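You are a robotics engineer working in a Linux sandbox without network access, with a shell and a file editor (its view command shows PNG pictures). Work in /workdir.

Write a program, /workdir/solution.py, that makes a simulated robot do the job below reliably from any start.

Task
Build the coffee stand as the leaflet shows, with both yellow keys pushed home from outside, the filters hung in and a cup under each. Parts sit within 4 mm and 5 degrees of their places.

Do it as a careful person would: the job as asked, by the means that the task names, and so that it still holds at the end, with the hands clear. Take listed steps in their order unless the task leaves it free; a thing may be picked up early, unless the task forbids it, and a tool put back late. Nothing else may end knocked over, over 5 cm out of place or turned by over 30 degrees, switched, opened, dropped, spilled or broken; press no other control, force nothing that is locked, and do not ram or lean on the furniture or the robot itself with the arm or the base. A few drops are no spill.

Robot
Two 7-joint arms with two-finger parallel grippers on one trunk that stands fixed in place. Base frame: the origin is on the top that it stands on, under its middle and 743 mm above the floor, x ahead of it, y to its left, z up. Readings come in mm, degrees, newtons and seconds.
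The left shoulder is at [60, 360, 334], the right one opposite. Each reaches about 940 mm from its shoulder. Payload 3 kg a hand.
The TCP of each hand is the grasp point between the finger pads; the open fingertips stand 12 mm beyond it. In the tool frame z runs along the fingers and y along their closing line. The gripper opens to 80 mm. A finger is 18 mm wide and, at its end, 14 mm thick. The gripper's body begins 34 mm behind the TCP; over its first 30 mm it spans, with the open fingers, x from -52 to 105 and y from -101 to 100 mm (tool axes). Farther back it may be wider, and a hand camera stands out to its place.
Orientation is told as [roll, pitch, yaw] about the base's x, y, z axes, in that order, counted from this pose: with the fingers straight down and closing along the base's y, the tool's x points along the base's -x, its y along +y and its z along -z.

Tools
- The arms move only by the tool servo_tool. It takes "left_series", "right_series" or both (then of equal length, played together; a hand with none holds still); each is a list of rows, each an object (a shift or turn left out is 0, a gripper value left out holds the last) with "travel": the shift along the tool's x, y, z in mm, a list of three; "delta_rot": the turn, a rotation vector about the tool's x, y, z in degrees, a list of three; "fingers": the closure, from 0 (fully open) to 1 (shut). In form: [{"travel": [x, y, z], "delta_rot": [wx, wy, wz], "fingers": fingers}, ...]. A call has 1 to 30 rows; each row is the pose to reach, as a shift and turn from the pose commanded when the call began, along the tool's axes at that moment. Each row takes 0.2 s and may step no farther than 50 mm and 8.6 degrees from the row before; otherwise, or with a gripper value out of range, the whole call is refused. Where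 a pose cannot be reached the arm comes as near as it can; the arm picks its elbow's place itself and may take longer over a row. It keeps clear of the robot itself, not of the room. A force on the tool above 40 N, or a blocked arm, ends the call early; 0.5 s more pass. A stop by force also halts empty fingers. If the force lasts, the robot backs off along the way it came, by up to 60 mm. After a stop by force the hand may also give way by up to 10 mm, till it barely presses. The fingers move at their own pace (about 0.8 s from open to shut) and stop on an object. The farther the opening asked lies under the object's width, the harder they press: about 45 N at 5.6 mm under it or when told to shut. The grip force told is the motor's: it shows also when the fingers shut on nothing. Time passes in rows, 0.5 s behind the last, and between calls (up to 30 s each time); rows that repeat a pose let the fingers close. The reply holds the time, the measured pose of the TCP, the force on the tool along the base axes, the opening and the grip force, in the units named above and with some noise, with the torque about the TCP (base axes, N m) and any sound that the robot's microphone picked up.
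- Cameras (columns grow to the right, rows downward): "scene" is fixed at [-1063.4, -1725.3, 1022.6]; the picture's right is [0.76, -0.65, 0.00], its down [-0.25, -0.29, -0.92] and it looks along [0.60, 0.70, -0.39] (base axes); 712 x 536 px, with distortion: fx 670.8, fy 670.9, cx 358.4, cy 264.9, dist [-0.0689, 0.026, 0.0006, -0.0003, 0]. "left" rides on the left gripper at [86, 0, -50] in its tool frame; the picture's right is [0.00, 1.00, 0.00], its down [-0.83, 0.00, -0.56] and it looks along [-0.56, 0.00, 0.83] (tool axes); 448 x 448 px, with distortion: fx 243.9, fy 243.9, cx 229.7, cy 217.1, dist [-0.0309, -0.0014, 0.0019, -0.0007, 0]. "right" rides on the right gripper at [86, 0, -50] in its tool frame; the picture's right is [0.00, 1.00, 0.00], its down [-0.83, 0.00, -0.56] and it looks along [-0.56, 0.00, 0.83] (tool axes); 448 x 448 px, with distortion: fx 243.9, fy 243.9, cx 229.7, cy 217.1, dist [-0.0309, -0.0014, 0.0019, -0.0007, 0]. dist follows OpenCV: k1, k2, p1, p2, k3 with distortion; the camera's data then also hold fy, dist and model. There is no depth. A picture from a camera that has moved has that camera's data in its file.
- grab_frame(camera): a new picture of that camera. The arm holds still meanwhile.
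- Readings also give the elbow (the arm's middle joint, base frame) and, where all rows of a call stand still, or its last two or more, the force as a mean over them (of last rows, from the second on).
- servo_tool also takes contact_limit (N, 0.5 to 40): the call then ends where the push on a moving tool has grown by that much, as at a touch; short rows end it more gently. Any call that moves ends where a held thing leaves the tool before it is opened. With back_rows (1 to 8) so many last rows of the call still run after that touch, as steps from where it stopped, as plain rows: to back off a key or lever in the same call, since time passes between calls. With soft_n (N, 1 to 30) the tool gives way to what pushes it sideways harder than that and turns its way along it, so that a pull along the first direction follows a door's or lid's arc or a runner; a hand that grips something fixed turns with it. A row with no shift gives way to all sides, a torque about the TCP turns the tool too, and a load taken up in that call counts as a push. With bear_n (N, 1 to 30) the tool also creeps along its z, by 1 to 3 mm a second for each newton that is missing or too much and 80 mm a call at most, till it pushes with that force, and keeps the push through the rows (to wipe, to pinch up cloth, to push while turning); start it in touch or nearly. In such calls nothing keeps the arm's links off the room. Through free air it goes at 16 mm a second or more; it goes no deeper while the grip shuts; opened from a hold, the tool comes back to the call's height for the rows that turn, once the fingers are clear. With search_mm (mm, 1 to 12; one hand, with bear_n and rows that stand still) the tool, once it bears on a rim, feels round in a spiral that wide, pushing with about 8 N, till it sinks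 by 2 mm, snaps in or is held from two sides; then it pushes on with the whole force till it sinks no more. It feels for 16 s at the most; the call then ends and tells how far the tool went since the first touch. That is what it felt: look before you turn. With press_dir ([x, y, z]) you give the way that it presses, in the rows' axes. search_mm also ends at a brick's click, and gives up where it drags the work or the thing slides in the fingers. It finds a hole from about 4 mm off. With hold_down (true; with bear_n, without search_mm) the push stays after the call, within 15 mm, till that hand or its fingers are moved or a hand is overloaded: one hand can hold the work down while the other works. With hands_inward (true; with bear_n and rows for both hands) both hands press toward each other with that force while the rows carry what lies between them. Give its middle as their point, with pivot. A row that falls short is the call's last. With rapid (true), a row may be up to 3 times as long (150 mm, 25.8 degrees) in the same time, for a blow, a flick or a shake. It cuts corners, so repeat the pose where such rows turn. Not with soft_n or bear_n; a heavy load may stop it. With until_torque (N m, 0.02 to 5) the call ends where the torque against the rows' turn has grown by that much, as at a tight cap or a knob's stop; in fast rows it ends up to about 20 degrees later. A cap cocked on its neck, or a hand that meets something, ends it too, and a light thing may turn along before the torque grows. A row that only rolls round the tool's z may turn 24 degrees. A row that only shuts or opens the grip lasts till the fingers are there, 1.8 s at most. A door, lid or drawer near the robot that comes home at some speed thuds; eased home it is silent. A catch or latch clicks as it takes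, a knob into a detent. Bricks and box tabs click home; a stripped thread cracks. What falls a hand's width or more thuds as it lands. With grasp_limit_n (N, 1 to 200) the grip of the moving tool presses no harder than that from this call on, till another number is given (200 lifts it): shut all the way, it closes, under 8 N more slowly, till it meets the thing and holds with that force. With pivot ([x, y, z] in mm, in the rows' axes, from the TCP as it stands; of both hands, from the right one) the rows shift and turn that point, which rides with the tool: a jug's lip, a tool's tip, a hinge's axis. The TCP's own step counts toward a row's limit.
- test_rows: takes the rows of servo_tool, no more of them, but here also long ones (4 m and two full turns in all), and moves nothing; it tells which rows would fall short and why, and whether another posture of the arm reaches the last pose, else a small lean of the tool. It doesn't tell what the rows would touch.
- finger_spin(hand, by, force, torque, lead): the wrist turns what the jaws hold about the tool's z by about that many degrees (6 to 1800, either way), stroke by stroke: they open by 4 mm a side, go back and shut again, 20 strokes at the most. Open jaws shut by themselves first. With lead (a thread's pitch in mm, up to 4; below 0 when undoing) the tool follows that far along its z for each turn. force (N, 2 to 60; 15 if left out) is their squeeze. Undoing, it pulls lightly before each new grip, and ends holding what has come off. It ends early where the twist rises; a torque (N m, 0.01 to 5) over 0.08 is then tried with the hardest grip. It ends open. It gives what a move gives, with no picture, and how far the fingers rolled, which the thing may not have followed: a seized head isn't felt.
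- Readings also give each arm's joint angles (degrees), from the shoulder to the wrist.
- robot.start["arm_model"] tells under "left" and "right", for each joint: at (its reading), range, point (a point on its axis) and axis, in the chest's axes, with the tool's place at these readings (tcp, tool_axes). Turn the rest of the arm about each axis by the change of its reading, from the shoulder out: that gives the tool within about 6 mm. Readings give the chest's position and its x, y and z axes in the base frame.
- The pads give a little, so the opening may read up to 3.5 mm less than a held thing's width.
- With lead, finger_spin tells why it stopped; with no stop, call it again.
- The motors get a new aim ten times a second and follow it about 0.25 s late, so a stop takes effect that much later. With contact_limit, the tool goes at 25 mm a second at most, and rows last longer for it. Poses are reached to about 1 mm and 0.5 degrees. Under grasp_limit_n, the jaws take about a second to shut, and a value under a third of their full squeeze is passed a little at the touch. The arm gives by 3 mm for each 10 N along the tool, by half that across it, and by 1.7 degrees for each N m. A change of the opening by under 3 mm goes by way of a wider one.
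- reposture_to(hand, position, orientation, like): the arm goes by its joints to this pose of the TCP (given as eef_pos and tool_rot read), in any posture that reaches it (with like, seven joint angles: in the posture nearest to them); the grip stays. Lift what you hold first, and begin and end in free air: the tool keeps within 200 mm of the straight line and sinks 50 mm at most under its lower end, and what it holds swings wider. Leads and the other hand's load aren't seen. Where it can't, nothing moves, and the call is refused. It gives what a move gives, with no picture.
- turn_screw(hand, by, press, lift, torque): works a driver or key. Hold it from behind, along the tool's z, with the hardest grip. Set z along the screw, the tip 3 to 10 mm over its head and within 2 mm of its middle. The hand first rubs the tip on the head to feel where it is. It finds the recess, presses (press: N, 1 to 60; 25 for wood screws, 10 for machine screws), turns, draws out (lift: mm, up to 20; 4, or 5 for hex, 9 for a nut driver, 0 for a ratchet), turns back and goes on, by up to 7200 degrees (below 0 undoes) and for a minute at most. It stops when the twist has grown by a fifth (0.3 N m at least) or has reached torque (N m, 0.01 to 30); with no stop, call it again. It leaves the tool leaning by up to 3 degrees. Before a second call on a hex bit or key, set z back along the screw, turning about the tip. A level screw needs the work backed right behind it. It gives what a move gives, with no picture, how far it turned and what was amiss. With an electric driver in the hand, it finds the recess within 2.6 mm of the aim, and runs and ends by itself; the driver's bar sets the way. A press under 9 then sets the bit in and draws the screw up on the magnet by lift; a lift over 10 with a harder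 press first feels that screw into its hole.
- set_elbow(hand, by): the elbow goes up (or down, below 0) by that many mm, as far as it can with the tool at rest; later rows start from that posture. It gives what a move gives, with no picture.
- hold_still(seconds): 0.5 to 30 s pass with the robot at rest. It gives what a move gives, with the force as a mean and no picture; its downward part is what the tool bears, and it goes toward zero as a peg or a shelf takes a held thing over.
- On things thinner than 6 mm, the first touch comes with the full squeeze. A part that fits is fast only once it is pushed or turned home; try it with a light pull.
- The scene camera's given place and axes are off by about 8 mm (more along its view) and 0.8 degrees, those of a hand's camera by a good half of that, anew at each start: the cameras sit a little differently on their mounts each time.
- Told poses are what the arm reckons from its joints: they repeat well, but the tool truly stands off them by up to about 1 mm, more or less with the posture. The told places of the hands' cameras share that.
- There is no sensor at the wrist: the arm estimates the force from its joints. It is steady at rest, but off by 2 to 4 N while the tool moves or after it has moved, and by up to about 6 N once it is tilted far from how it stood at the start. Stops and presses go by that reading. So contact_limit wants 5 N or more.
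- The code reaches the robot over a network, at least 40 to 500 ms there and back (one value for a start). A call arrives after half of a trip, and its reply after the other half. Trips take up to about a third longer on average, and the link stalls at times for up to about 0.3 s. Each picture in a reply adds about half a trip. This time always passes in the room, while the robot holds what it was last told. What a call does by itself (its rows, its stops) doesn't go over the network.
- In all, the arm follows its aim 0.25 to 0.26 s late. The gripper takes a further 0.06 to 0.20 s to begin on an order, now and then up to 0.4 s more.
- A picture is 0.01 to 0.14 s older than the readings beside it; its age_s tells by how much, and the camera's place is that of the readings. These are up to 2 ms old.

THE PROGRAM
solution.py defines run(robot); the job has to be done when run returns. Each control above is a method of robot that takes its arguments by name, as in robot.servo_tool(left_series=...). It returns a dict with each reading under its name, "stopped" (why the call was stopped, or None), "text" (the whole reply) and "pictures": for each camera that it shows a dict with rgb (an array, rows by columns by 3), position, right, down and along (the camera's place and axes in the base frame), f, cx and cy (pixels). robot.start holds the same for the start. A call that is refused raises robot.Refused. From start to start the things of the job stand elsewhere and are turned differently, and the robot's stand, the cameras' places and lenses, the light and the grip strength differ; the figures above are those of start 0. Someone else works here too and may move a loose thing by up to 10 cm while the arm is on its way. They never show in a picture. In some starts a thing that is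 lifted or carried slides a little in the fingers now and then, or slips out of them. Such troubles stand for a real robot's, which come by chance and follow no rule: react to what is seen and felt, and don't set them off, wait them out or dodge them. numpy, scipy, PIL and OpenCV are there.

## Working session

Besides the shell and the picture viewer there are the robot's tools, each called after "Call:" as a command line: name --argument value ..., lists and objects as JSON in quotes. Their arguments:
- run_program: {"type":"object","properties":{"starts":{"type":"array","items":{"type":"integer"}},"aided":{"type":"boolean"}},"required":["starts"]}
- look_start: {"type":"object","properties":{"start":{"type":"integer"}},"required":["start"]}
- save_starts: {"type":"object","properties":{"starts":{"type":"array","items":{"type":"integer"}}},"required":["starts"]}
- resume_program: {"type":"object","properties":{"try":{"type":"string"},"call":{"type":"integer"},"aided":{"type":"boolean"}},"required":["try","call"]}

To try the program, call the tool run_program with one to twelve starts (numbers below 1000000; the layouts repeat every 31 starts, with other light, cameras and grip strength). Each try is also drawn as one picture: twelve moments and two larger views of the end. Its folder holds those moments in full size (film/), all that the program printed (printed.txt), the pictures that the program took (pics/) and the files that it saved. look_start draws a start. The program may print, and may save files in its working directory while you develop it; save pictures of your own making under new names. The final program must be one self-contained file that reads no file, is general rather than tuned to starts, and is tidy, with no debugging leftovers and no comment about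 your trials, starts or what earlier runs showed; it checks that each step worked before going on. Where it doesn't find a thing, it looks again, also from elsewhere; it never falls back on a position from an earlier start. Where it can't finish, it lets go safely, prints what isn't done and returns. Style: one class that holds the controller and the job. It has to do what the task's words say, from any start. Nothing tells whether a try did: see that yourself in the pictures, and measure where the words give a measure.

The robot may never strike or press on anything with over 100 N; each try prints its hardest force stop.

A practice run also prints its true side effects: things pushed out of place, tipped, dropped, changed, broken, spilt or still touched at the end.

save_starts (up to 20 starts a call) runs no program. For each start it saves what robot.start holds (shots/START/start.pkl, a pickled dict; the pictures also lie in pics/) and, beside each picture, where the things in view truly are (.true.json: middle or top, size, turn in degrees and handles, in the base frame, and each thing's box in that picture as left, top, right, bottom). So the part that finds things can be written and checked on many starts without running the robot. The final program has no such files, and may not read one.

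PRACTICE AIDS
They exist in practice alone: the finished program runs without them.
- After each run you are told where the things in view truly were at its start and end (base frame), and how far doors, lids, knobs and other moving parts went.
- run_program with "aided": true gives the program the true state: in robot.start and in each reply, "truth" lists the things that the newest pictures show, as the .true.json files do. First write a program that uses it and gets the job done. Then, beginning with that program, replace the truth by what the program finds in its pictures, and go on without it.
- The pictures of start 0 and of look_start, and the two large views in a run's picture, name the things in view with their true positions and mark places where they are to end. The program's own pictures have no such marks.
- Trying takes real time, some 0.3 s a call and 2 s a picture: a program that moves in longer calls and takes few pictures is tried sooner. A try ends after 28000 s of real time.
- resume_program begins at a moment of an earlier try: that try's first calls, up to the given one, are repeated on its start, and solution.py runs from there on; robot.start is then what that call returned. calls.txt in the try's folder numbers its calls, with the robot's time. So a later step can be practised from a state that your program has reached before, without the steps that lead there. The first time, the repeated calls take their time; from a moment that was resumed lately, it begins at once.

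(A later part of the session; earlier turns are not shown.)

```bash
cd /workdir && cat src/60_plan.py
```

```text
    # ------------------------------------------------------------------- planning a move

    def hand_room(self, tools, opening, things, floor=0):
        """The room that the hand has at each pose; a coarse look first spares most of the work."""
        balls = hand_balls(opening)
        rooms = self.room(self.spread(tools, balls[::9]), things, 36, floor)
        close = np.flatnonzero((rooms > 0) & (rooms < 35))
        if len(close):
            rooms[close] = self.room(self.spread(np.array(tools)[close], balls), things, 15, floor)
        return np.minimum(rooms, 15)

    def stroke_room(self, tools, ways, opening, things, floor=0, shares=(0, 0.15, 0.35, 0.65, 1)):
        """The hand's least room on the straight ways that lead to the poses from the given offsets."""
        tools, rooms = np.array(tools), np.full(len(tools), 15.0)
        for share in shares:
            alive = np.flatnonzero(rooms > 0)
            if len(alive):
                poses = tools[alive]
                poses[:, :3, 3] += share * np.broadcast_to(ways, (len(tools), 3))[alive]
                rooms[alive] = np.minimum(rooms[alive], self.hand_room(poses, opening, things, floor))
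        return rooms

    @staticmethod
    def sweep_room(points, way, things):
        """The least gap between the things and points that are moved along a way of offsets."""
        steps = resample([(0, 0, 0), *way], 8)[0]
        return distance_to(things, (points + steps[:, None]).reshape(-1, 3), 12).min()

    def way_out(self, thing, others, movable, up):
        """The way on which a thing comes free, and the things that would be lifted with it."""
        points = points_of(thing)
        if thing.kind == 'key' and thing.pose[2, 3] > SHOULDER_Z:
            return [-36 * thing.pose[:3, 0], -36 * thing.pose[:3, 0] + up / 2], []
        if thing.kind != 'filter':
            return [up / 9, up], [t for t in movable if self.sweep_room(points, [up], [t]) < (3 if t.kind == 'filter' else -1)]
        asides = [up / 9] + [carry(turn('z', yaw), step) for step in ((20, 0, 25), (45, 0, 4)) for yaw in range(0, 360, 30)]
        ways = [[aside, aside * [1, 1, 0] + 1.2 * up] for aside in asides]
        rooms = [min(self.sweep_room(points[::2], way, others), 1.5) - 0.03 * np.hypot(*way[0][:2]) for way in ways]
        return ways[np.argmax(rooms)], []

    def open_grasps(self, thing, grasps, others, movable, way):
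        """The grasps that the hand can come in to, each with a cost and the things that are in its way."""
        found = []
        near = [t for t in others if distance_to([t], points_of(thing)[::5], 260).min() < 260]
        for opening, group in itertools.groupby(sorted(grasps, key=lambda g: g.opening), lambda g: g.opening):
            group = list(group)
            tools = np.array([thing.pose @ g.pose for g in group])
            costs = np.where(self.stroke_room(tools, -HOVER * tools[:, :3, 2], opening, [thing]) > 0.4, 0, np.inf)
            blockers = [[] for _ in group]
            for other in near:
                alive = np.flatnonzero(costs < np.inf)
                if not len(alive):
                    break
                rooms = self.stroke_room(tools[alive], -HOVER * tools[alive, :3, 2], opening, [other], -99)
                for offset in way:
                    shares = np.linspace(0, 1, int(np.linalg.norm(offset) / 30) + 2)[1:]
                    rooms = np.minimum(rooms, self.stroke_room(tools[alive], offset, opening, [other], -99, shares))
                blocked = rooms < (4 if other.kind == 'filter' else 1)
                costs[alive] += np.where(blocked, toll(other) if other in movable else np.inf, 1.5 * ramp(rooms, 12, 1))
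                for i in alive[blocked]:
                    blockers[i].append(other)
            found += [Record(grasp=g, cost=g.cost + c, blockers=b) for g, c, b in zip(group, costs, blockers) if c < np.inf]
        return sorted(found, key=lambda option: option.cost)

    def stroke(self, hand, postures, costs, tools, things, swing=0.9):
        """The first posture from which the arm follows a row of tool poses with ease, at its first pose."""
        low, high = self.arms[hand].limits
        for angles in postures[costs < np.inf]:
            found, reached = self.solve(hand, np.array(tools), np.tile(angles, (len(tools), 1)), pull=0, rounds=12)
            if (reached.all() and np.abs(found - angles).max() < swing and np.minimum(found - low, high - found).min() > 0.1
                    and self.arm_room(hand, found, things, PARKED).min() > 6):
                return found[0]
        return None

    def pickups(self, thing, grasps, others, movable, way, effort=FAIR):
        """The ways in which either arm can come to a thing and take it along a way, the best first."""
        grasps = [g for g in grasps if (thing.pose @ g.pose)[2, 2] < (-0.55 if effort < THOROUGH else 0)]
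        options = self.open_grasps(thing, grasps, others, movable, way)
        spare = self.chance.permutation(np.arange(15, len(options)))[:effort]
        options = options[:15] + [options[i] for i in spare]
        found = []
        for hand in HANDS if options else ():
            tools = [thing.pose @ option.grasp.pose for option in options]
            for option, tool, postures, costs in zip(options, tools, *self.postures(hand, tools, swung=effort == THOROUGH)):
                if costs[0] < np.inf:
                    stay = [t for t in others if t not in option.blockers]
                    row = [tool @ shift(z=-HOVER), tool, *(moved(tool, w) for w in way)]
                    found.append(Record(thing=thing, hand=hand, grasp=option.grasp, blockers=option.blockers, way=way,
                                        cost=option.cost + costs[0] + self.doubt(hand, thing, option.grasp),
                                        taking=functools.cache(functools.partial(self.stroke, hand, postures, costs, row, stay))))
        return sorted(found, key=lambda pickup: pickup.cost)

    def doubt(self, hand, thing, chosen):
        """A cost for ways that are like those that went wrong before."""
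        return sum(0.4 + 1.5 * (gap(chosen.pose, frame)[1] < 20)
                   for other, kind, frame in self.failures if (other, kind) == (hand, thing.kind))

    def liftings(self, thing, others, movable=(), effort=FAIR):
        """The pickups that bring a thing clear of all around it: straight up or, at an arm's foot, outward."""
        out = min(((self.middle(thing) - arm.points[0]) * [1, 1, 0] for arm in self.arms.values()), key=np.linalg.norm)
        for up in (HOVER * UP, 70 * unit(out) + 55 * UP):
            way, burdens = self.way_out(thing, others, movable, up)
            found = self.pickups(thing, GRASPS[thing.kind](thing.pose[2, :3]), [t for t in others if t not in burdens],
                                 movable, way, effort)
            if np.linalg.norm(out) > 270 or any(pickup.taking() is not None for pickup in found):
                break
        for pickup in found:
            pickup.blockers = burdens + pickup.blockers
            pickup.cost += sum(map(toll, burdens))
        return found

    def moves(self, pickups, goals, others):
        """Yields the ways to set a thing down at one of the goals after one of the pickups, the best first."""
        pairs = [(pickup.cost + goal.cost + 0.5 * (1 + tool[2, 2]), pickup, goal, tool)
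                 for goal in goals for pickup in pickups
                 if (tool := goal.pose @ pickup.grasp.pose)[2, 2] < 0.3 and (pickup.grasp.seats or goal.place is None)]
        pairs = (pair for pair in sorted(pairs, key=lambda pair: pair[0]) if pair[1].taking() is not None
                 and self.hand_room([pair[3]], pair[1].grasp.opening, others, -3)[0] > 0.5)
        for _ in range(12):
            batch, options = list(itertools.islice(pairs, 50)), []
            for hand in HANDS:
                own = [pair for pair in batch if pair[1].hand == hand]
                if own:
                    options += zip(own, *self.postures(hand, [pair[3] for pair in own], [pair[1].taking() for pair in own]))
            for (cost, pickup, goal, tool), postures, costs in sorted(options, key=lambda o: o[0][0] + o[2][0]):
                ways = [*goal.way, -HOVER * tool[:3, 2]]
                if costs[0] == np.inf or self.stroke_room([tool] * len(ways), ways, pickup.grasp.opening, others, -3).min() < 0.5:
                    continue
                setting = self.stroke(pickup.hand, postures, costs, [moved(tool, w) for w in ways] + [tool], others)
                if setting is not None:
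                    yield Record(**{**vars(pickup), 'cost': cost + costs[0]}, goal=goal, setting=setting)

    def all(self, kind):
        return [thing for thing in self.things if thing.kind == kind]

    def stand(self):
        """The base's pose, turned so that its y axis points to the front, where the handles go."""
        base = self.all('base')[0].pose if self.site is None else self.site
        return base if base[:3, 1] @ self.front > 0 else base @ turn('z', 180)

    def seats(self, kind, side, turns=None):
        """Where a thing of a kind may sit in the stand, on one side of its middle."""
        up, out = np.array([0, 0, 1.0]), side * self.stand()[:3, 0]
        if kind == 'upright':
            places = [shift(side * MORTISE_X, 0, BASE_TOP - TENON) @ turn('yz', -90, yaw) for yaw in (0, 180)]
            way = [70 * up, (TENON + 12) * up]
        elif kind == 'board':
            places, way = [shift(z=SHOULDER_Z) @ turn('z', yaw) for yaw in (0, 180)], [85 * up, 50 * up]
        elif kind == 'key':
            places = [turn('z', 90 - 90 * side) @ shift(MORTISE_X + 7, 0, BOARD_TOP) @ turn('z', 180)]
            way = [42 * out + 50 * up, 42 * out + 3 * up]
        else:
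            places = [shift(side * SEAT_X, 0, SEAT_Z if kind == 'cup' else BOARD_TOP) @ turn('z', 90 + yaw)
                      for yaw in turns or [0]]
            way = [70 * up, 15 * up] if kind == 'cup' else [125 * up, 60 * up]
        return [spot(self.stand() @ place, way, place=place, side=side, final=not turns) for place in places]

    def free_seats(self, thing, turns=None):
        """The seats that no other thing of its kind fills; those next to one that is still loose cost more."""
        fellows = [other for other in self.all(thing.kind) if other is not thing]
        taken = [other.seat.side for other in fellows if other.seat]
        seats = [seat for side in sides_of(thing.kind) if side not in taken for seat in self.seats(thing.kind, side, turns)]
        for seat in seats if thing.kind == 'upright' else ():
            seat.cost += 2 * ramp(distance_to(list(filter(self.loose, fellows)), seat.pose[None, :3, 3], 300)[0], 300, 100)
        return seats

    def homes(self):
        """The goals for the rack when it goes back: its own place, or very near it."""
        home = self.all('rack')[0].pose if self.rack_home is None else self.rack_home
        others = [t for t in self.things if t.kind != 'rack' and not self.loose(t)]
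        offsets = [(0, 0, 0)] + [carry(turn('z', way), (far, 0, 0)) for far in (16, 34) for way in range(0, 360, 60)]
        homes = [spot(moved(home, offset) @ turn('z', yaw), LOWERING, np.linalg.norm(offset) / 10 + abs(yaw) / 8, final=True)
                 for offset in offsets for yaw in (0, -14, 14)]
        return [goal for goal in homes if distance_to(others, points_of(part('rack', goal.pose)), 5).min() > 3]

    def built(self, kinds):
        """The stand's parts of these kinds, as they will sit."""
        return [part(kind, self.stand() if kind == 'base' else self.seats(kind, side)[0].pose)
                for kind in kinds for side in sides_of(kind)]

    @staticmethod
    def loose(thing):
        return thing.kind in ASIDE and thing.seat is None

    def chart_table(self, views):
        """Notes which points lie well within the table's top; returns nooks where a thing may lie unnoticed."""
        xs, ys = (np.arange(low - 100, high + 100, 20) for low, high in TABLE)
        points = lattice(xs, ys, [0])
        bare, seen = np.zeros(len(points)), np.zeros(len(points))
        for view in views:
            shown = self.in_sight(view, points, self.things)
            bare[shown] += self.sample(self.colour(view, 'plain'), self.project(view, points[shown]))
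            seen += shown
        nearest, robot = distance_to(self.found(), points, 300), distance_to(self.all('trunk'), points, 90)
        top = (((bare > 0.7 * seen) | (nearest < 60) | (robot < 90)) & (nearest < 300)).reshape(len(xs), -1).astype(np.uint8)
        if not len(self.top):
            self.top = points[cv2.erode(top, np.ones((7, 7)), borderValue=0).ravel() > 0, :2]
        within = cv2.erode(cv2.morphologyEx(top, cv2.MORPH_CLOSE, np.ones((7, 7))), np.ones((5, 5)), borderValue=0)
        doubt = np.exp(-bare / 2) * (nearest > 4) * (robot > 10) * (points[:, 0] > 40)
        doubt, nooks = cv2.GaussianBlur(within * doubt.reshape(top.shape), (0, 0), 1.5).ravel(), []
        for _ in range(4):
            nooks.append(points[np.argmax(doubt)] + 20 * UP)
            doubt[np.linalg.norm(points - nooks[-1], axis=1) < 180] = 0
        return nooks

    def off_top(self, points):
        """How far each point lies beside the inner part of the table's top, once that is known."""
        return np.linalg.norm(points[:, None, :2] - self.top, axis=2).min(1) if len(self.top) else np.zeros(len(points))

    def rests(self, thing, clear_of, count):
        """Places on the table, as goals, where a thing is in nobody's way and easy to take up again."""
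        kind, ways, tries = thing.kind, ways_to_lay(thing), 20000
        reserved = self.built(STEPS[:1]) + ([part('rack', self.rack_home)] if self.rack_home is not None and kind != 'rack' else [])
        if self.site is not None:
            reserved.append(part('base', blend(self.all('base')[0].pose, self.site, 0.5)))
        places = self.top[self.chance.integers(len(self.top), size=tries)] + self.chance.uniform(-8, 8, (tries, 2))
        lyings, yaws = self.chance.integers(len(ways), size=tries), self.chance.uniform(0, 360, tries)
        if kind in ('rack', 'board'):       # as a rule, a small shift makes room enough
            places[::3] = self.chance.normal(self.middle(thing)[:2], 120, places[::3].shape)
            yaws[::3] = self.chance.normal(heading(thing.pose), 20, yaws[::3].shape)
        frames = np.tile(np.eye(4), (tries, 1, 1))
        frames[:, :3, :3], frames[:, :2, 3] = Rotation.from_rotvec(np.outer(yaws, UP), degrees=True).as_matrix(), places
        afters = frames @ np.array([way.after for way in ways])[lyings]
        points = self.spread(afters, load_points(kind)[::len(load_points(kind)) // 64])[..., :3]
        cells = np.round((points[..., :2] - self.top[0]) / 20) @ [1000, 1]
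        fits = np.flatnonzero(np.isin(cells, np.round((self.top - self.top[0]) / 20) @ [1000, 1]).all(1))
        needs = [(self.besides(thing), 45 if kind == 'filter' else 22), (reserved, 45)]
        needs += [([other], min(20 + 15 * thing.shifts, 50) + 85 * (other.kind != 'stroke')) for other in clear_of]
        for step, (things, need) in itertools.product((8, 1), needs):
            probes = points[fits[:tries if step > 1 else 1500], ::step]
            fits = fits[:len(probes)][(distance_to(things, probes.reshape(-1, 3), need + 1) > need).reshape(probes.shape[:2]).all(1)]
        crowding = self.all('rack') if kind != 'rack' and any(map(self.loose, self.all('upright'))) else []
        crowding += self.all('leaflet') + self.all('trunk') if kind in ('cup', 'key', 'filter') else []
        gaps, spare, leeway = (distance_to(things, points[fits].reshape(-1, 3), 230).reshape(-1, points.shape[1]).min(1)
                               for things in (self.besides(thing), reserved, crowding))
        outward = places[fits, None] - [arm.points[0, :2] for arm in self.arms.values()]
        reach = np.linalg.norm(outward, axis=2)
        costs = (ramp(gaps, 110, 20) + ramp(spare, 130, 45) + ramp(leeway, 230, 130) + ramp(reach.min(1), 560, 720)
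                 + np.linalg.norm(places[fits] - self.middle(thing)[:2], axis=1) / (200 if kind == 'rack' else 700))
        ranks = costs + 2 * ramp(reach.min(1), 360, 220) + ramp(reach.max(1), 700, 900) * (kind != 'rack')
        if kind == 'upright':       # it is stood up most easily when its head points away from an arm
            ranks += 2 * ramp(((unit(outward) * afters[fits, None, :2, 0]).sum(2) * (np.abs(reach - 500) < 180)).max(1), 0.9, 0.3)
        if kind == 'rack':          # it is safest when it can stay just over the table, and is hardly turned
            for i in np.argsort(ranks)[:150]:
                skims = gap(thing.pose, afters[fits[i]])[1] < 60 and not self.swept(thing, afters[fits[i]])
                ranks[i], costs[i] = ranks[i] - 4 * skims, costs[i] - 4 * skims
            costs += 4
        best = np.argsort(ranks + self.chance.uniform(0, 0.7, len(fits)))[:count]
        return [spot(frames[i] @ ways[lyings[i]].pose, LOWERING, cost + ways[lyings[i]].cost, after=afters[i])
                for i, cost in zip(fits[best], costs[best])]

    def later_world(self, thing):
        """The other things as they will be when a thing's turn has come."""
        earlier = STEPS[:(*STEPS, 'rack').index(thing.kind)]
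        return [t for t in self.besides(thing) if t.kind not in earlier] + self.built(earlier)

    def onward(self, thing, rest):
        """What it will cost to bring a thing from a rest to its place, when its turn has come."""
        others = self.later_world(thing)
        pickups = self.liftings(part(thing.kind, rest.after), others, effort=BRIEF)
        seats = self.homes() if thing.kind == 'rack' else [s for s in self.free_seats(thing) if rest.side in (None, s.side)]
        move = next(self.moves(pickups, seats, others), None)
        if move:
            return min(move.cost, 15)
        if thing.kind == 'filter' and rest.place is None and (move := next(self.moves(pickups, self.free_seats(thing, ASKEW), others), None)):
            return min(move.cost + DETOUR, 15)
        return 15 if any(pickup.taking() is not None for pickup in pickups) else 25

    def detour(self, thing, pickups, rests):
        """The best move to one of the rests, counting the way on from there."""
        best, tried = None, []
        for move in self.moves(pickups, rests, self.besides(thing)):
            if move.goal not in tried:
                tried.append(move.goal)
                onward = self.onward(thing, move.goal)
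                move.cost += DETOUR + onward
                best = move if best is None or move.cost < best.cost else best
                if len(tried) > 14 or (len(tried) > 2 and best.cost < move.cost - onward + 7):
                    break
        return best

    def move_aside(self, thing, pickups, keep=()):
        """The best move to a rest on the table; where the handiest rests don't serve, many more are weighed."""
        best = None
        for count in (45, 600) if any(pickup.taking() is not None for pickup in pickups) else ():
            move = self.detour(thing, pickups, self.rests(thing, keep, count))
            best = min(filter(None, (best, move)), key=lambda m: m.cost, default=None)
            if best and best.cost < pickups[0].cost + DETOUR + 15:
                break
        return best

    def best_move(self, thing, pickups, goals, keep):
        """The cheapest move to one of the goals, straight or by way of a rest; with no goals, to a rest."""
        move = next(self.moves(pickups, goals, self.besides(thing)), None)
        if move is None and goals and thing.kind == 'filter' and thing.seat is None:
            move = self.detour(thing, pickups, self.free_seats(thing, ASKEW))
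        if move is None or (move.cost > pickups[0].cost + 6 and thing.kind != 'filter'):
            move = min(filter(None, (move, self.move_aside(thing, pickups, keep))), key=lambda m: m.cost, default=None)
        return move

    def next_move(self, thing, goals=(), keep=()):
        """The next move toward bringing a thing to one of the goals, or else out of the way of `keep`."""
        others = self.besides(thing)
        movable = [t for t in others if self.loose(t) and t not in keep]
        for effort in (FAIR, THOROUGH):
            pickups = self.liftings(thing, others, movable, effort)
            while move := pickups and self.best_move(thing, pickups, goals, keep):
                if not move.blockers:
                    return move
                blocker = min(move.blockers, key=lambda t: t.kind != 'filter')
                strokes = [part('stroke', moved(thing.pose @ move.grasp.pose, offset)) for offset in (0, move.way[-1])]
                if first := self.next_move(blocker, (), [*keep, thing, *strokes]):
                    return Record(**{**vars(first), 'cost': move.cost})
                movable.remove(blocker)
                pickups = [pickup for pickup in pickups if blocker not in pickup.blockers]
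        return None

    def choose_site(self):
        """A pose for the base at which both its ends are in easy reach; None if it may stay."""
        base = self.all('base')[0]
        fixed = [t for t in self.besides(base) if not self.loose(t)]
        shoulders = np.array([arm.points[0, :2] for arm in self.arms.values()])
        square = np.clip(-heading(base.pose) % 180 - 90, -24, 24)
        options = []
        for x, y, spin in lattice(np.arange(-120, 260, 12), np.arange(-180, 260, 12), (0, square / 2, square)):
            site = moved(base.pose, (x, y, 0)) @ turn('z', spin)
            reach = np.linalg.norm(carry(site, [(s * 186, 0, 0) for s in SIDES])[:, None, :2] - shoulders, axis=2)
            cramp = 12 * ramp(reach.min(), 305, 250) + 6 * ramp(reach.max(), 780, 900) + abs(square - spin) / 20
            options.append((cramp + np.hypot(x, y) / 150 + bool(x or y or spin), site))
        best, least = None, np.inf
        for cost, site in sorted(options, key=lambda option: option[0])[:400]:
            if cost < least:
                cost += 12 * ramp(distance_to(fixed, carry(site, BASE_RIM), 200).min(), 125, 45)
                cost += sum(ASIDE.get(t.kind, np.inf) for t in self.swept(base, site)) / 2
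                best, least = (site, cost) if cost < least else (best, least)
        return best if best is not None and max(gap(best, base.pose)) > 1 else None

    def swept(self, thing, placed):
        """The things that the base or the rack would hit on a straight way over the table to a pose."""
        body = BASE_RIM if thing.kind == 'base' else load_points(thing.kind)[::3]
        shares = np.linspace(0, 1, int(max(gap(thing.pose, placed)) / 10) + 2)
        points = np.vstack([carry(blend(thing.pose, placed, share), body) for share in shares])
        return [t for t in self.besides(thing)
                if distance_to([t], points, 12).min() < min(distance_to([t], points[:len(body)], 12).min() - 1, 8)]

    def may_skim(self, move):
        """Whether the held rack can be kept just over the table all the way to its goal."""
        hand, thing, others = move.hand, move.thing, self.besides(move.thing)
        tools = [self.bring(hand, blend(thing.pose, move.goal.pose, share)) for share in np.linspace(0, 1, 12)]
        return (not self.swept(thing, move.goal.pose) and self.hand_room(tools, move.grasp.opening, others).min() > 3
                and self.stroke(hand, self.joints(hand)[None], np.zeros(1), tools, others, 1.4) is not None)

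    def hemmed_in(self, thing):
        """Whether the parts that come before a thing will make it hard to take from where it lies."""
        later = self.later_world(thing)
        stand = [t for t in later if t not in self.things]
        if distance_to(stand, points_of(thing), 150).min() > 140:
            return False
        costs = [next((p.cost for p in self.liftings(thing, things, [t for t in self.things if self.loose(t)], BRIEF)
                       if p.grasp.seats and p.taking() is not None), np.inf)
                 for things in (later, [t for t in later if t not in stand])]
        return costs[0] >= costs[1] + 2
```

```bash
cd /workdir && cat src/50_arm.py src/70_move.py
```

```text
    # ------------------------------------------------------------- the arms' reach and room

    def arm_model(self, hand):
        model = self.state['arm_model'][hand]
        chest = pose(self.state['chest position'], np.transpose(self.state['chest axes']))
        axes = unit(np.array(model['axis']) @ chest[:3, :3].T)
        tool = chest @ pose(model['tcp'], Rotation.from_matrix(np.transpose(model['tool_axes'])).as_matrix())
        limits = np.radians(model['range']).T
        limits[1, 3] -= np.radians(2)       # folded farther, the arm is too near to itself
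        return Record(at=np.radians(model['at']), limits=limits, tool=tool, axes=axes,
                      points=carry(chest, model['point']), cross=np.cross(np.eye(3), axes[:, None]), dead_ends=[])

    def joints(self, hand):
        return np.radians(self.state[hand + '_joint angles'])

    def forward(self, hand, angles):
        """For each row of joint angles: the tool's pose, and each joint's place and axis."""
        arm, angles = self.arms[hand], np.atleast_2d(angles)
        spin, origin, points, axes = np.tile(np.eye(3), (len(angles), 1, 1)), 0, [], []
        for change, point, axis, cross in zip((angles - arm.at).T[..., None, None], arm.points, arm.axes, arm.cross):
            points.append(spin @ point + origin)
            axes.append(spin @ axis)
            spin = spin @ (np.eye(3) + np.sin(change) * cross + (1 - np.cos(change)) * (cross @ cross))
            origin = points[-1] - spin @ point
        tools = np.tile(np.eye(4), (len(angles), 1, 1))
        tools[:, :3, :3], tools[:, :3, 3] = spin @ arm.tool[:3, :3], spin @ arm.tool[:3, 3] + origin
        return tools, np.stack(points, 1), np.stack(axes, 1)

    def solve(self, hand, targets, angles, pull=0.15, rounds=45):
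        """Joint angles for the targets, sought from the given ones, and which targets they reach."""
        low, high = self.arms[hand].limits + np.radians([[4], [-4]])
        for remaining in range(rounds, 0, -1):
            tools, points, axes = self.forward(hand, angles)
            spin = Rotation.from_matrix(targets[:, :3, :3] @ tools[:, :3, :3].transpose(0, 2, 1)).as_rotvec()
            error = np.c_[(targets - tools)[:, :3, 3] / 300, spin][..., None]
            columns = np.concatenate([np.cross(axes, tools[:, None, :3, 3] - points) / 300, axes], 2)
            rows = columns.transpose(0, 2, 1)
            away = np.maximum(low + 0.4 - angles, 0) - np.maximum(angles - high + 0.4, 0)
            drift = (pull * (remaining > 6) * ((REST - angles) * EASE + 4 * away))[..., None]
            step = (drift + columns @ np.linalg.solve(rows @ columns + 1e-3 * np.eye(6), error - rows @ drift))[..., 0]
            angles = np.clip(angles + step / np.maximum(np.abs(step).max(1, keepdims=True) / 0.4, 1), low, high)
        return angles, np.linalg.norm(error, axis=(1, 2)) < 0.002

    def strain(self, hand, angles):
        """How awkward postures are: far from rest, near the joints' ends, stretched out, or not reached before."""
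        low, high = self.arms[hand].limits
        room = np.minimum(angles - low, high - angles)
        return ((EASE * (angles - REST) ** 2).sum(-1) / 4 + 2 * (ramp(room, 0.4, 0) ** 2).sum(-1)
                + 3 * ramp(angles[..., 3], 0.95, 0.45)
                + sum(6 * ramp(np.abs(angles - end)[..., :6].max(-1), 0.7, 0.35) for end in self.arms[hand].dead_ends))

    def postures(self, hand, targets, before=None, swung=False):
        """For each target a few ways to reach it, the easiest first, and how awkward each is.

        Where the postures that come `before` are given, turning the wrist over from them counts as awkward.
        With `swung`, there are also ways with the elbow far out to a side.
        """
        targets, shoulder = np.array(targets), self.arms[hand].points[0]
        seeds = np.r_[POSTURE_SEEDS, SWUNG_SEEDS] if swung else POSTURE_SEEDS
        angles = np.tile(seeds, (len(targets), 1, 1))
        x, y, _ = (targets[:, :3, 3] - 150 * targets[:, :3, 2] - shoulder).T
        angles[..., 0] += self.arms[hand].axes[0, 2] * np.arctan2(y, x)[:, None]
        tried = np.hypot(x, y)[:, None] < np.where(seeds[:, 3] > REST[3], 340, 960)
        costs, (rows, columns) = np.full(tried.shape, np.inf), tried.nonzero()
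        if tried.any():
            angles[tried], reached = self.solve(hand, targets[rows], angles[tried], 0.15 * (columns[:, None] < len(POSTURE_SEEDS)))
            costs[tried] = np.where(reached, self.strain(hand, angles[tried]), np.inf)
        if before is not None:
            costs += 4 * (np.abs(angles[..., 4] - np.array(before)[:, None, 4]) > 2.2)
        order = np.argsort(costs, axis=1)
        return np.take_along_axis(angles, order[..., None], 1), np.take_along_axis(costs, order, 1)

    def arm_balls(self, hand, angles):
        """For each posture: the tool's pose, and balls (x, y, z, radius) that cover the arm."""
        tools, points, axes = self.forward(hand, angles)
        shoulder, upper, elbow, wrist = (points[:, i] for i in (1, 2, 3, 4))
        lower = elbow + (wrist - elbow) - axes[:, 4] * ((wrist - elbow) * axes[:, 4]).sum(1, keepdims=True)
        balls = [(shoulder + s * 60 * axes[:, 1], 68) for s in SIDES]
        balls += [(shoulder + t * (upper - shoulder), 64) for t in (0.3, 0.5, 0.7, 0.9)]
        balls += [(elbow + s * 50 * axes[:, 3], 66) for s in SIDES]
        balls += [(lower + t * (wrist - lower), 60) for t in (0.1, 0.3, 0.45)]
        inward = axes[:, 5] * (-1 if hand == 'left' else 1)     # the forearm passes on this side of the wrist
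        balls += [(lower + t * (wrist - lower) + 75 * inward, 42) for t in (0.55, 0.7, 0.85)]
        balls += [(wrist + d * inward, 57) for d in (-20, 30, 78)]
        return tools, np.stack([np.c_[centre, np.full(len(centre), radius)] for centre, radius in balls], 1)

    def whole_arm(self, hand, angles):
        """Balls that cover an arm with its hand in one posture."""
        tools, balls = self.arm_balls(hand, angles)
        cover = np.array([(0, -65, -65, 60), (0, 0, -65, 60), (0, 65, -65, 60), (90, 0, -70, 35), (0, 0, -10, 55),
                          (-25, 25, -140, 65), (0, 0, -200, 55), (0, 0, -255, 50)])
        return np.r_[balls[0], np.c_[carry(tools[0], cover[:, :3]), cover[:, 3]]]

    @staticmethod
    def room(balls, things, reach=40, floor=0):
        """For each row of balls, the least gap between them and the things or the table."""
        points, radii = balls[..., :3].reshape(-1, 3), balls[..., 3].ravel()
        gaps = np.minimum(distance_to(things, points, radii + reach), points[:, 2] - floor) - radii
        return gaps.reshape(len(balls), -1).min(1)

    @staticmethod
    def spread(poses, balls):
        """The balls of a body, once for each of its poses."""
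        poses = np.array(poses)
        points = balls[:, :3] @ poses[:, :3, :3].transpose(0, 2, 1) + poses[:, None, :3, 3]
        radii = balls[:, 3] if balls.shape[1] > 3 else np.zeros(len(balls))
        return np.concatenate([points, np.broadcast_to(radii[:, None], (*points.shape[:2], 1))], 2)

    def arm_room(self, hand, angles, things, other=None):
        """For each posture, the least gap between the arm and the things, the robot or the table."""
        tools, balls = self.arm_balls(hand, angles)
        partner = HANDS[hand == 'left']
        other = self.whole_arm(partner, self.joints(partner) if other is None else other)
        outer = np.concatenate([balls[:, 8:], self.spread(tools, hand_balls(80)[::12])], 1)

        def gaps(first, second):
            apart = np.linalg.norm(first[:, :, None, :3] - second[:, None, :, :3], axis=3)
            return (apart - first[:, :, None, 3] - second[:, None, :, 3]).min((1, 2))
        return np.min([self.room(balls[:, 6:], things), gaps(np.concatenate([balls, outer], 1), other[None]) - 40,
                       gaps(outer[:, 6:], balls[:, :5]) - 5, self.room(outer, self.all('trunk'), 60, -100) - 22], axis=0)

    def path_room(self, hand, start, end, opening):
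        """The room along a turn of the joints, evenly, from one posture to another."""
        angles = np.linspace(start, end, int(np.abs(end - start).max() / 0.035) + 2)
        tools, held = self.forward(hand, angles)[0], self.held[hand]
        things = self.besides(held)
        rooms = [self.arm_room(hand, angles, things), self.room(self.spread(tools, hand_balls(opening)), things)]
        if held:
            load = self.spread(tools @ held.in_hand, load_points(held.kind))
            upper = self.arm_balls(hand, angles)[1][:, :8]
            apart = np.linalg.norm(load[:, ::7, None, :3] - upper[:, None, :, :3], axis=3) - upper[:, None, :, 3]
            rooms += [self.room(load, things), apart.min((1, 2))]
        return np.min(rooms, axis=0), tools[:, :3, 3]

    def route(self, hand, start, goal, opening, margin, climb=750, roundabout=False):
        """Postures that lead from one to another with a margin of room and a limited climb, or None."""
        ends = [self.path_room(hand, q, q, opening) for q in (start, goal)]
        ceiling = min(max(place[0, 2] for _, place in ends) + climb, 750)
        low, high = self.arms[hand].limits + [[0.12], [-0.12]]

        def clear(first, second):
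            rooms, places = self.path_room(hand, first, second, opening)
            needs = [room[0] - 2 + 0.12 * np.linalg.norm(places - place[0], axis=1) for room, place in ends]
            return (rooms >= np.minimum(np.min(needs, axis=0), margin)).all() and places[:, 2].max() < ceiling

        def sprout(angles, attempt):
            if attempt < 8 or self.chance.random() < 0.4:
                offset = (0, 0, (70, 140, 220, 320)[attempt // 2]) if attempt < 8 else self.chance.normal((0, 0, 90), 80)
                target = moved(self.forward(hand, angles)[0][0], offset)
                target[2, 3] = min(target[2, 3], ceiling - 20)
                return self.solve(hand, target[None], angles[None], pull=0.05, rounds=12)[0][0]
            aloft = start + self.chance.random(7) * (goal - start) + self.chance.normal(0, 0.35, 7)
            aloft[[1, 3]] = self.chance.normal((-0.2, 1.7), 0.3)
            return angles + self.chance.uniform(0.2, 1) * (aloft - angles)

        def shortened(way):
            farthest = next(i for i in range(len(way) - 1, 0, -1) if i == 1 or clear(way[0], way[i]))
            return [way[farthest]] + (shortened(way[farthest:]) if farthest < len(way) - 1 else [])

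        if not roundabout and clear(start, goal):
            return [goal]
        trees = ([[start]], [[goal]])
        for attempt in range(8 * roundabout, 300 if climb > 300 else 120):
            growing, facing = trees[attempt % 2], trees[1 - attempt % 2]
            branch = growing[0 if attempt < 8 else self.chance.integers(len(growing))]
            tip = np.clip(sprout(branch[-1], attempt), low, high)
            if clear(branch[-1], tip):
                growing.append(branch + [tip])
                for other in sorted(facing, key=lambda way: np.linalg.norm((way[-1] - tip)[:6]))[:3]:
                    if clear(tip, other[-1]):
                        way = (growing[-1] + other[::-1])[::1 if attempt % 2 == 0 else -1]
                        return way[1:] if roundabout else shortened(way)
        return None

    # ------------------------------------------------------------------- moving the arms

    def act(self, control, **arguments):
        """Calls a control and notes the readings; tells why the call was stopped, or None."""
        self.state = getattr(self.robot, control)(**arguments)
        stopped = self.state['stopped'] or ('it leant on something' if 'leant on' in self.state['text'] else None)
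        if stopped and 'left the tool' in stopped:
            self.state = self.robot.hold_still(seconds=1)
            self.ncall += 1  #DEV
        for hand, thing in self.held.items():
            if thing:
                thing.pose = self.tool(hand) @ thing.in_hand
                if self.opening(hand) < self.grip[hand] / 2:
                    self.lose(hand)
        return stopped

    def lose(self, hand):
        """Notes that the held thing has fallen, and that it may have hit others."""
        thing, self.held[hand] = self.held[hand], None
        thing.pose = moved(thing.pose, -max(points_of(thing)[:, 2].min(), 0) * UP)
        for other in self.found():
            other.sure &= bool(distance_to([other], points_of(thing)[::4], 60).min() > 50 or other.kind == 'leaflet')
        thing.match = 0.0
        self.set_fingers(hand, self.grip[hand])
        raise Setback(f'the {thing.kind} slipped out of the fingers')

    def opening(self, hand):
        return self.state[hand + '_opening']

    def force(self, hand):
        return np.array(self.state[hand + '_contact_force'])

    def slide(self, hand, target, speed=120, **options):
        """Moves the tool straight to a pose; tells why it was stopped on the way, or None."""
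        start = self.tool(hand)
        distance, angle = gap(start, target)
        count = int(min(max(5 * distance / speed, angle / 5), 29)) + 1
        steps = [inverse(start) @ blend(start, target, (i + 1) / count) for i in range(count)]
        rows = [dict(travel=step[:3, 3].tolist(),
                     delta_rot=Rotation.from_matrix(step[:3, :3]).as_rotvec(degrees=True).tolist()) for step in steps]
        return self.act('servo_tool', **{hand + '_series': rows}, **options)

    def feel(self, hand, target, limit=7):
        """Moves the tool slowly toward a pose till it touches something; tells how far short it stays."""
        self.slide(hand, target, 25, contact_limit=limit)
        return gap(self.tool(hand), target)[0]

    def glide(self, hand, target, speed=120):
        """Moves the tool straight to a pose through free air, and makes sure that it gets there."""
        stopped = self.slide(hand, target, speed)
        if stopped or np.any(np.greater(gap(self.tool(hand), target), (5, 3))):
            raise Setback(f'the {hand} arm fell short of its aim')

    def set_fingers(self, hand, opening):
        """Opens or shuts the fingers; tells why they were stopped, or None."""
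        if abs(opening - self.opening(hand)) <= 1:
            return None
        return self.act('servo_tool', **{hand + '_series': [dict(fingers=1 - opening / 80)]})

    def swing(self, hand, goal):
        """Turns the joints evenly to a posture, in pieces that keep close to that way; tells whether it got there."""
        start = self.joints(hand)
        for angles in np.linspace(start, goal, int(np.abs(goal - start).max() / 1.0) + 2)[1:]:
            tool = self.forward(hand, angles)[0][0]
            try:
                stopped = self.act('reposture_to', hand=hand, position=tool[:3, 3].tolist(),
                                   orientation=roll_pitch_yaw(tool @ DOWN), like=np.degrees(angles).tolist())
            except self.robot.Refused:
                return False
            if stopped and 'left the tool' not in stopped:
                self.rise(hand)
                return False
        return gap(self.tool(hand), tool)[0] < 15

    def rise(self, hand):
        """Draws the tool back or up a little, whichever leaves it more room."""
        tools = [self.tool(hand) @ shift(z=-40), moved(self.tool(hand), 40 * UP)]
        self.feel(hand, tools[np.argmax(self.hand_room(tools, self.opening(hand), self.besides(self.held[hand])))], 15)

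    def travel(self, hand, goal):
        """Brings an arm to a posture through free air; where it is stopped, it tries by another way."""
        if np.abs(self.joints(hand) - goal).max() < (0.1 if goal is PARKED else 0.02):
            return
        limits = [(25, 80), (25, 180)] * bool(self.held[hand]) + [(25, 750), (14, 750), (7, 750)]    # loads are kept low
        for attempt in range(4):
            way = next(filter(None, (self.route(hand, self.joints(hand), goal, self.opening(hand), *limit, attempt > 0)
                                     for limit in limits)), None)
            if way and all(self.swing(hand, angles) for angles in way):
                return
            self.note('!! no way' if way is None else '!! stopped', hand, np.degrees(self.joints(hand)), np.degrees(goal))  #DEV
            if way is None and attempt:
                break
            if way is None:
                self.rise(hand)
        self.arms[hand].dead_ends += [] if goal is PARKED else [goal]
        raise Setback(f'no free way for the {hand} arm')

    def go(self, hand, goal, opening=None):
        """Brings an arm to a posture, after the other one has got out of its way."""
        self.travel(HANDS[hand == 'left'], PARKED)
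        if opening:
            self.set_fingers(hand, opening)
        self.travel(hand, goal)

    def look(self, hand):
        return self.make_view(hand, self.robot.grab_frame(camera=hand)['pictures'][hand])
```

```bash
cd /workdir && cat src/30_fit.py && grep -n "def " src/40_find.py
```

```text
    # ------------------------------------------------------------------------- pictures

    def tool(self, hand):
        return pose(self.state[hand + '_eef_pos']) @ turn('xyz', *self.state[hand + '_tool_rot']) @ DOWN

    def make_view(self, hand, picture):
        rgb = np.ascontiguousarray(picture['rgb'])
        shade = cv2.cvtColor(rgb.astype(np.float32), cv2.COLOR_RGB2YCrCb) * np.float32([1, 2.5, 2.5])
        shade *= 100 / max(float(np.median(shade[:280, :, 0])), 30)
        return Record(hand=hand, tool=self.tool(hand), opening=self.state[hand + '_opening'], rgb=rgb,
                      shade=cv2.GaussianBlur(shade, (0, 0), 0.6), wobble=np.zeros(6), free=None, colours=None,
                      focal=np.array([picture['f'], picture.get('fy', picture['f'])]),
                      centre=np.array([picture['cx'], picture['cy']]),
                      lens=np.array(picture.get('dist', np.zeros(5)), float))

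    def camera(self, view):
        return view.tool @ self.mount[view.hand] @ twist(view.wobble)

    @staticmethod
    def pixels(view, local):
        """Where points, given in the camera's frame, show in the picture."""
        x, y = np.clip(local[:, :2] / np.maximum(local[:, 2:], 1), -2, 2).T
        k1, k2, p1, p2, k3 = view.lens
        square = x * x + y * y
        scale = 1 + square * (k1 + square * (k2 + square * k3))
        bent = np.c_[x * scale + 2 * p1 * x * y + p2 * (square + 2 * x * x),
                     y * scale + 2 * p2 * x * y + p1 * (square + 2 * y * y)]
        return np.where(local[:, 2:] > 1, bent * view.focal + view.centre, -1e4)

    def project(self, view, points):
        return self.pixels(view, carry(inverse(self.camera(view)), points))

    def rays(self, view, pixels):
        matrix = np.r_[np.c_[np.diag(view.focal), view.centre], [[0, 0, 1]]]
        flat = cv2.undistortPoints(np.array(pixels, float).reshape(-1, 1, 2), matrix, view.lens)[:, 0]
        return unit(np.c_[flat, np.ones(len(flat))]) @ self.camera(view)[:3, :3].T

    @staticmethod
    def sample(image, pixels):
        """The picture's values at pixels of any array shape."""
        flat = pixels.reshape(-1, 2).astype(np.float32)
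        grid = np.resize(flat, (len(flat) // 1024 + 1, 1024, 2))
        values = cv2.remap(image, grid, None, cv2.INTER_LINEAR)
        return values.reshape(-1, *image.shape[2:])[:len(flat)].reshape(*pixels.shape[:-1], *image.shape[2:])

    def in_picture(self, view, pixels):
        """Which pixels lie within the picture and clear of the gripper."""
        if view.free is None:
            view.free = np.zeros(view.rgb.shape[:2], np.uint8)
            view.free[4:-4, 4:-4] = 1
            body, _, _, _, *fingers = hand_solids(view.opening)
            pieces = [corners(box((-20, y, -50), (20, y + 30, -33))) for y in range(-105, 105, 30)]
            pieces += [np.r_[corners(a), corners(b)] for a, b in zip(fingers, fingers[1:])
                       if a.frame[1, 3] * b.frame[1, 3] > 0]
            for piece in pieces:
                spots = self.pixels(view, carry(inverse(self.mount[view.hand]), piece))
                hull = cv2.convexHull(spots.round().astype(np.int32))
                cv2.fillConvexPoly(view.free, hull, 0)
                cv2.polylines(view.free, [hull], True, 0, 9)
        column, row = np.clip(pixels.round().astype(int), 0, np.array(view.free.shape[::-1]) - 1).T
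        return view.free[row, column] > 0

    def in_sight(self, view, points, things):
        """Which points are neither out of the picture nor behind one of the things."""
        seen = self.in_picture(view, self.project(view, points))
        rays = self.camera(view)[:3, 3] - points[seen]
        steps = np.r_[1.5, 3, 5, 7, np.arange(10, 60, 4), np.arange(60, 330, 7)]
        within = steps < np.linalg.norm(rays, axis=1)[:, None] - 10
        probes = points[seen][:, None] + unit(rays)[:, None] * steps[:, None]
        hit = np.zeros(within.shape, bool)
        limit = np.broadcast_to(np.where(steps < 10, -0.4, np.where(steps < 60, 0.0, 1.5)), within.shape)
        hit[within] = distance_to(things, probes[within], 2.0) < limit[within]
        seen[seen] = ~hit.any(1)
        return seen

    # -------------------------------------------------------------- fitting shapes to edges

    def visible_edges(self, thing, view, others):
        """A thing's edge points and directions, in its own frame, a few pixels apart in a view."""
        eye = carry(inverse(thing.pose), self.camera(view)[:3, 3])
        points, directions = outline(SHAPES[thing.kind], eye)
        spacing = 0.5 * view.focal[0] / np.linalg.norm(points - eye, axis=1)
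        apart = 5 if thing.kind in ('base', 'board', 'rack', 'leaflet') else 3
        keep = np.diff(np.cumsum(spacing) // apart, prepend=0) > 0
        points, directions = points[keep], directions[keep]
        lengthwise = np.abs((unit(points - eye) * directions).sum(1)) > 0.93
        seen = self.in_sight(view, carry(thing.pose, points), [thing] + others) & ~lengthwise
        return points[seen], directions[seen]

    def edge_profiles(self, view, local, directions, reach):
        """The picture's slope across each modelled edge, and how a shift in space moves that edge."""
        spots = self.pixels(view, local)
        along = unit(self.pixels(view, local + 0.5 * directions) - spots)
        across = along[:, ::-1] * [1, -1]
        steps = np.arange(-reach - 1, reach + 1.01, 0.5)
        grid = (spots[:, None, None] + steps[:, None, None] * across[:, None, None]
                + np.array([-1.2, 0, 1.2])[:, None] * along[:, None, None])
        profile = self.sample(view.shade, grid).mean(2)
        gradient = np.c_[across, -(across * local[:, :2]).sum(1) / local[:, 2]] * view.focal[0] / local[:, 2:]
        return np.linalg.norm(profile[:, 2:] - profile[:, :-2], axis=2), gradient

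    def match_edges(self, view, local, directions, reach):
        """How far across each modelled edge the picture's edge lies, with weight and gradient."""
        slope, gradient = self.edge_profiles(view, local, directions, reach)
        before, middle, after = slope[:, :-2], slope[:, 1:-1], slope[:, 2:]
        steps = np.arange(-reach, reach + 0.01, 0.5)
        peaks = (middle >= after) & (middle > before)
        best = np.arange(len(local)), np.argmax(peaks * middle * np.exp(-0.5 * (steps / reach) ** 2), 1)
        bend = np.maximum(2 * middle[best] - before[best] - after[best], 1e-6)
        error = np.where(peaks[best], steps[best[1]] + 0.25 * (after[best] - before[best]) / bend, 0)
        return error, peaks[best] * ramp(middle[best], 2, 10), gradient

    def pivot(self, thing):
        """The frame in which a thing's freedom is told: the tool that holds it, else its middle."""
        holder = self.holder(thing)
        return self.tool(holder) if holder else pose(carry(thing.pose, SHAPES[thing.kind].points.mean(0)))

    def holder(self, thing):
        return next((hand for hand in HANDS if self.held[hand] is thing), None)

    @staticmethod
    def leverage(pivot, camera, local, gradient):
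        """How shifts and turns in the pivot's frame move edges that are given in a camera's frame."""
        between = inverse(pivot) @ camera
        push = gradient @ between[:3, :3].T
        return np.c_[push, np.cross(carry(between, local), push)]

    def snap(self, thing, views, freedom, spread):
        """Tries many small moves of a thing, some `spread` mm wide, and makes the one that fits best."""
        body, pivot, reach, profiles, rows = SHAPES[thing.kind], self.pivot(thing), 14, [], []
        for view in views:
            points, directions = self.visible_edges(thing, view, self.besides(thing))
            if len(points):
                camera = self.camera(view)
                seen_at = inverse(camera) @ thing.pose
                local = carry(seen_at, points)
                slope, gradient = self.edge_profiles(view, local, directions @ seen_at[:3, :3].T, reach)
                peaks = (slope[:, 1:-1] >= slope[:, 2:]) & (slope[:, 1:-1] > slope[:, :-2])
                profiles.append(peaks * ramp(slope[:, 1:-1], 2, 16))
                rows.append(self.leverage(pivot, camera, local, gradient))
        if not rows:
            return
        profiles, rows = np.vstack(profiles).astype(np.float32), np.vstack(rows)
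        scale = freedom * np.repeat([1, 1 / np.linalg.norm(body.points.std(0))], 3)
        chance, best = np.random.default_rng(0), np.zeros((1, 6))
        for share, blur in ((0.6, 2.5), (0.35, 2), (0.2, 1.5), (0.1, 1.5), (0.05, 1.5)):
            smooth = cv2.GaussianBlur(profiles, (13, 1), blur)
            smooth[:, [0, -1]] = 0
            steps = np.r_[best, best[chance.integers(len(best), size=600)]
                          + chance.normal(0, share * spread, (600, 6)) * scale]
            columns = np.clip(2 * (steps @ rows.T + reach) + 0.5, 0, 4 * reach).astype(int)
            best = steps[np.argsort(-smooth[np.arange(len(rows)), columns].sum(1))[:8]]
        thing.pose = pivot @ twist(best[0]) @ inverse(pivot) @ thing.pose

    def refit(self, thing, views, freedom, spread=8):
        """Finds a thing's exact pose from a rough one."""
        self.snap(thing, views, freedom, spread)
        self.snap(thing, views, freedom, spread / 2)
        self.fit([thing], views, freedom, (2, 2, 2))

    def besides(self, *things):
        return [other for other in self.things if all(other is not thing for thing in things)]

    def fit(self, things, views, freedom=FLAT, reaches=(6, 4, 3, 2, 2), joined=False, calibrate=False, pads=False):
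        """Moves the things till their edges lie on those in the views, and rates the result.

        `freedom` tells, from 0 to 1, how free each shift and turn is; `joined` things move as one.
        With `calibrate`, the cameras' mounts are fitted too; the finger `pads` may serve as marks on the tool.
        """
        count = len(things)
        total = 6 * (count + 2 + len(views))
        stiffness = np.r_[np.tile(np.repeat([0.02, 5.0], 3) / (freedom + 1e-6) ** 2, count),
                          np.tile([0.01] * 3 + [1e4] * 3 if calibrate else [1e12] * 6, 2),
                          np.tile([3.0] * 3 + [4e5] * 3 if len(views) > 1 else [1e12] * 6, len(views))]
        slots = [0] * count if joined else list(range(count))
        pivots, gone = [self.pivot(things[slot]) for slot in slots], np.zeros(total)
        for stage, reach in enumerate(reaches):
            if stage % 3 == 0:
                edges = {(i, k): self.visible_edges(thing, view, self.besides(thing))
                         for i, view in enumerate(views) for k, thing in enumerate(things)}
            normal, pull, tally = np.diag(stiffness), -stiffness * gone, np.zeros((count, 2))
            for i, view in enumerate(views):
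                camera = self.camera(view)
                mount_at = 6 * (count + HANDS.index(view.hand)) + np.arange(6)
                targets = [(k, inverse(camera) @ thing.pose, *edges[i, k]) for k, thing in enumerate(things)]
                if pads:
                    targets.append((None, inverse(self.mount[view.hand]), *pad_edges(view.opening)[:2]))
                for k, seen_at, points, directions in targets:
                    if not len(points):
                        continue
                    local = carry(seen_at, points)
                    error, strength, gradient = self.match_edges(view, local, directions @ seen_at[:3, :3].T, reach)
                    weight = strength / (1 + (error / (0.15 + reach / 4)) ** 2)
                    rows, at = -np.c_[gradient, np.cross(local, gradient)], mount_at
                    if k is not None:
                        rows = np.c_[rows, rows, self.leverage(pivots[k], camera, local, gradient)]
                        at = np.r_[at, 6 * (count + 2 + i) + np.arange(6), 6 * slots[k] + np.arange(6)]
                        tally[k] += (strength * (np.abs(error) < np.maximum(1, 220 / local[:, 2]))).sum(), len(error)
                    normal[np.ix_(at, at)] += rows.T @ (rows * weight[:, None])
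                    pull[at] += rows.T @ (weight * error)
            steps = np.linalg.solve(normal, pull).reshape(-1, 6)
            gone += steps.ravel()
            for thing, pivot, step, (matched, seen) in zip(things, pivots, steps[slots], tally):
                thing.pose = pivot @ twist(step) @ inverse(pivot) @ thing.pose
                thing.match, thing.seen = matched / (seen + 15), seen
            for hand, step in zip(HANDS, steps[count:]):
                self.mount[hand] = self.mount[hand] @ twist(step * calibrate)
            for view, step in zip(views, steps[count + 2:]):
                view.wobble = view.wobble + step
        for view in views:
            view.wobble = np.zeros(6)

    def find_pads(self, hand, views, spread):
        """Shifts a camera on its hand, by `spread` at most, till the finger pads show where they are."""
        dark = np.log(np.median([cv2.GaussianBlur(v.rgb.max(2), (0, 0), 1) for v in views], axis=0) + 5)
        points, _, away = pad_edges(views[0].opening)
        outside, inside = (carry(inverse(self.mount[hand]), points + s * away) for s in (1.2, -1.2))
        grid = lattice(*[np.linspace(-far, far, 21) for far in (spread, spread, 1.5 * spread)])
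        off, on = (self.sample(dark.astype(np.float32), self.pixels(views[0], (side - grid[:, None]).reshape(-1, 3)))
                   .reshape(len(grid), -1) for side in (outside, inside))
        self.mount[hand] = self.mount[hand] @ pose(grid[np.argmax(np.clip(off - on, -0.5, 0.5).mean(1))])

5:    def tint(view):
10:    def learn_table(self, hand, views):
17:    def colour(self, view, name):
32:    def colour_at(self, name, points, views, steepness=4):
43:    def flat_guesses(self, kind, views, area, level=0.0):
69:    def spots(self, name, views, area):
109:    def colour_rating(self, name, poses, inside, outside, views):
116:    def edge_rating(self, kind, poses, views):
129:    def clue(self, kind, view):
141:    def stray_guesses(self, kind, views, area):
147:        def share(points, chosen):
151:        def rate(poses, chosen):
157:        def varied(poses, spread, lean):
192:    def best_guesses(self, kind, poses, views, count):
200:    def filter_guesses(self, place, views):
217:    def best_views(self, point, views, count=5):
223:    def guesses(self, kind, views, area):
241:    def handle_ratings(self, cup, views):
258:    def handle_guesses(self, cup, views):
265:    def twins(self, thing, views):
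273:    def middle(thing):
277:    def overlaps(self, thing, others, share=0.2):
285:    def flattened(self, thing):
296:    def locate(self, thing, views, spread=8):
314:    def credible(self, thing, views):
322:    def has_colour(self, thing, views):
326:    def detect(self, kind, views, wanted, area=TABLE, fallen=False):
349:    def found(self):
352:    def missing(self, kind):
355:    def calibrate(self, views):
```

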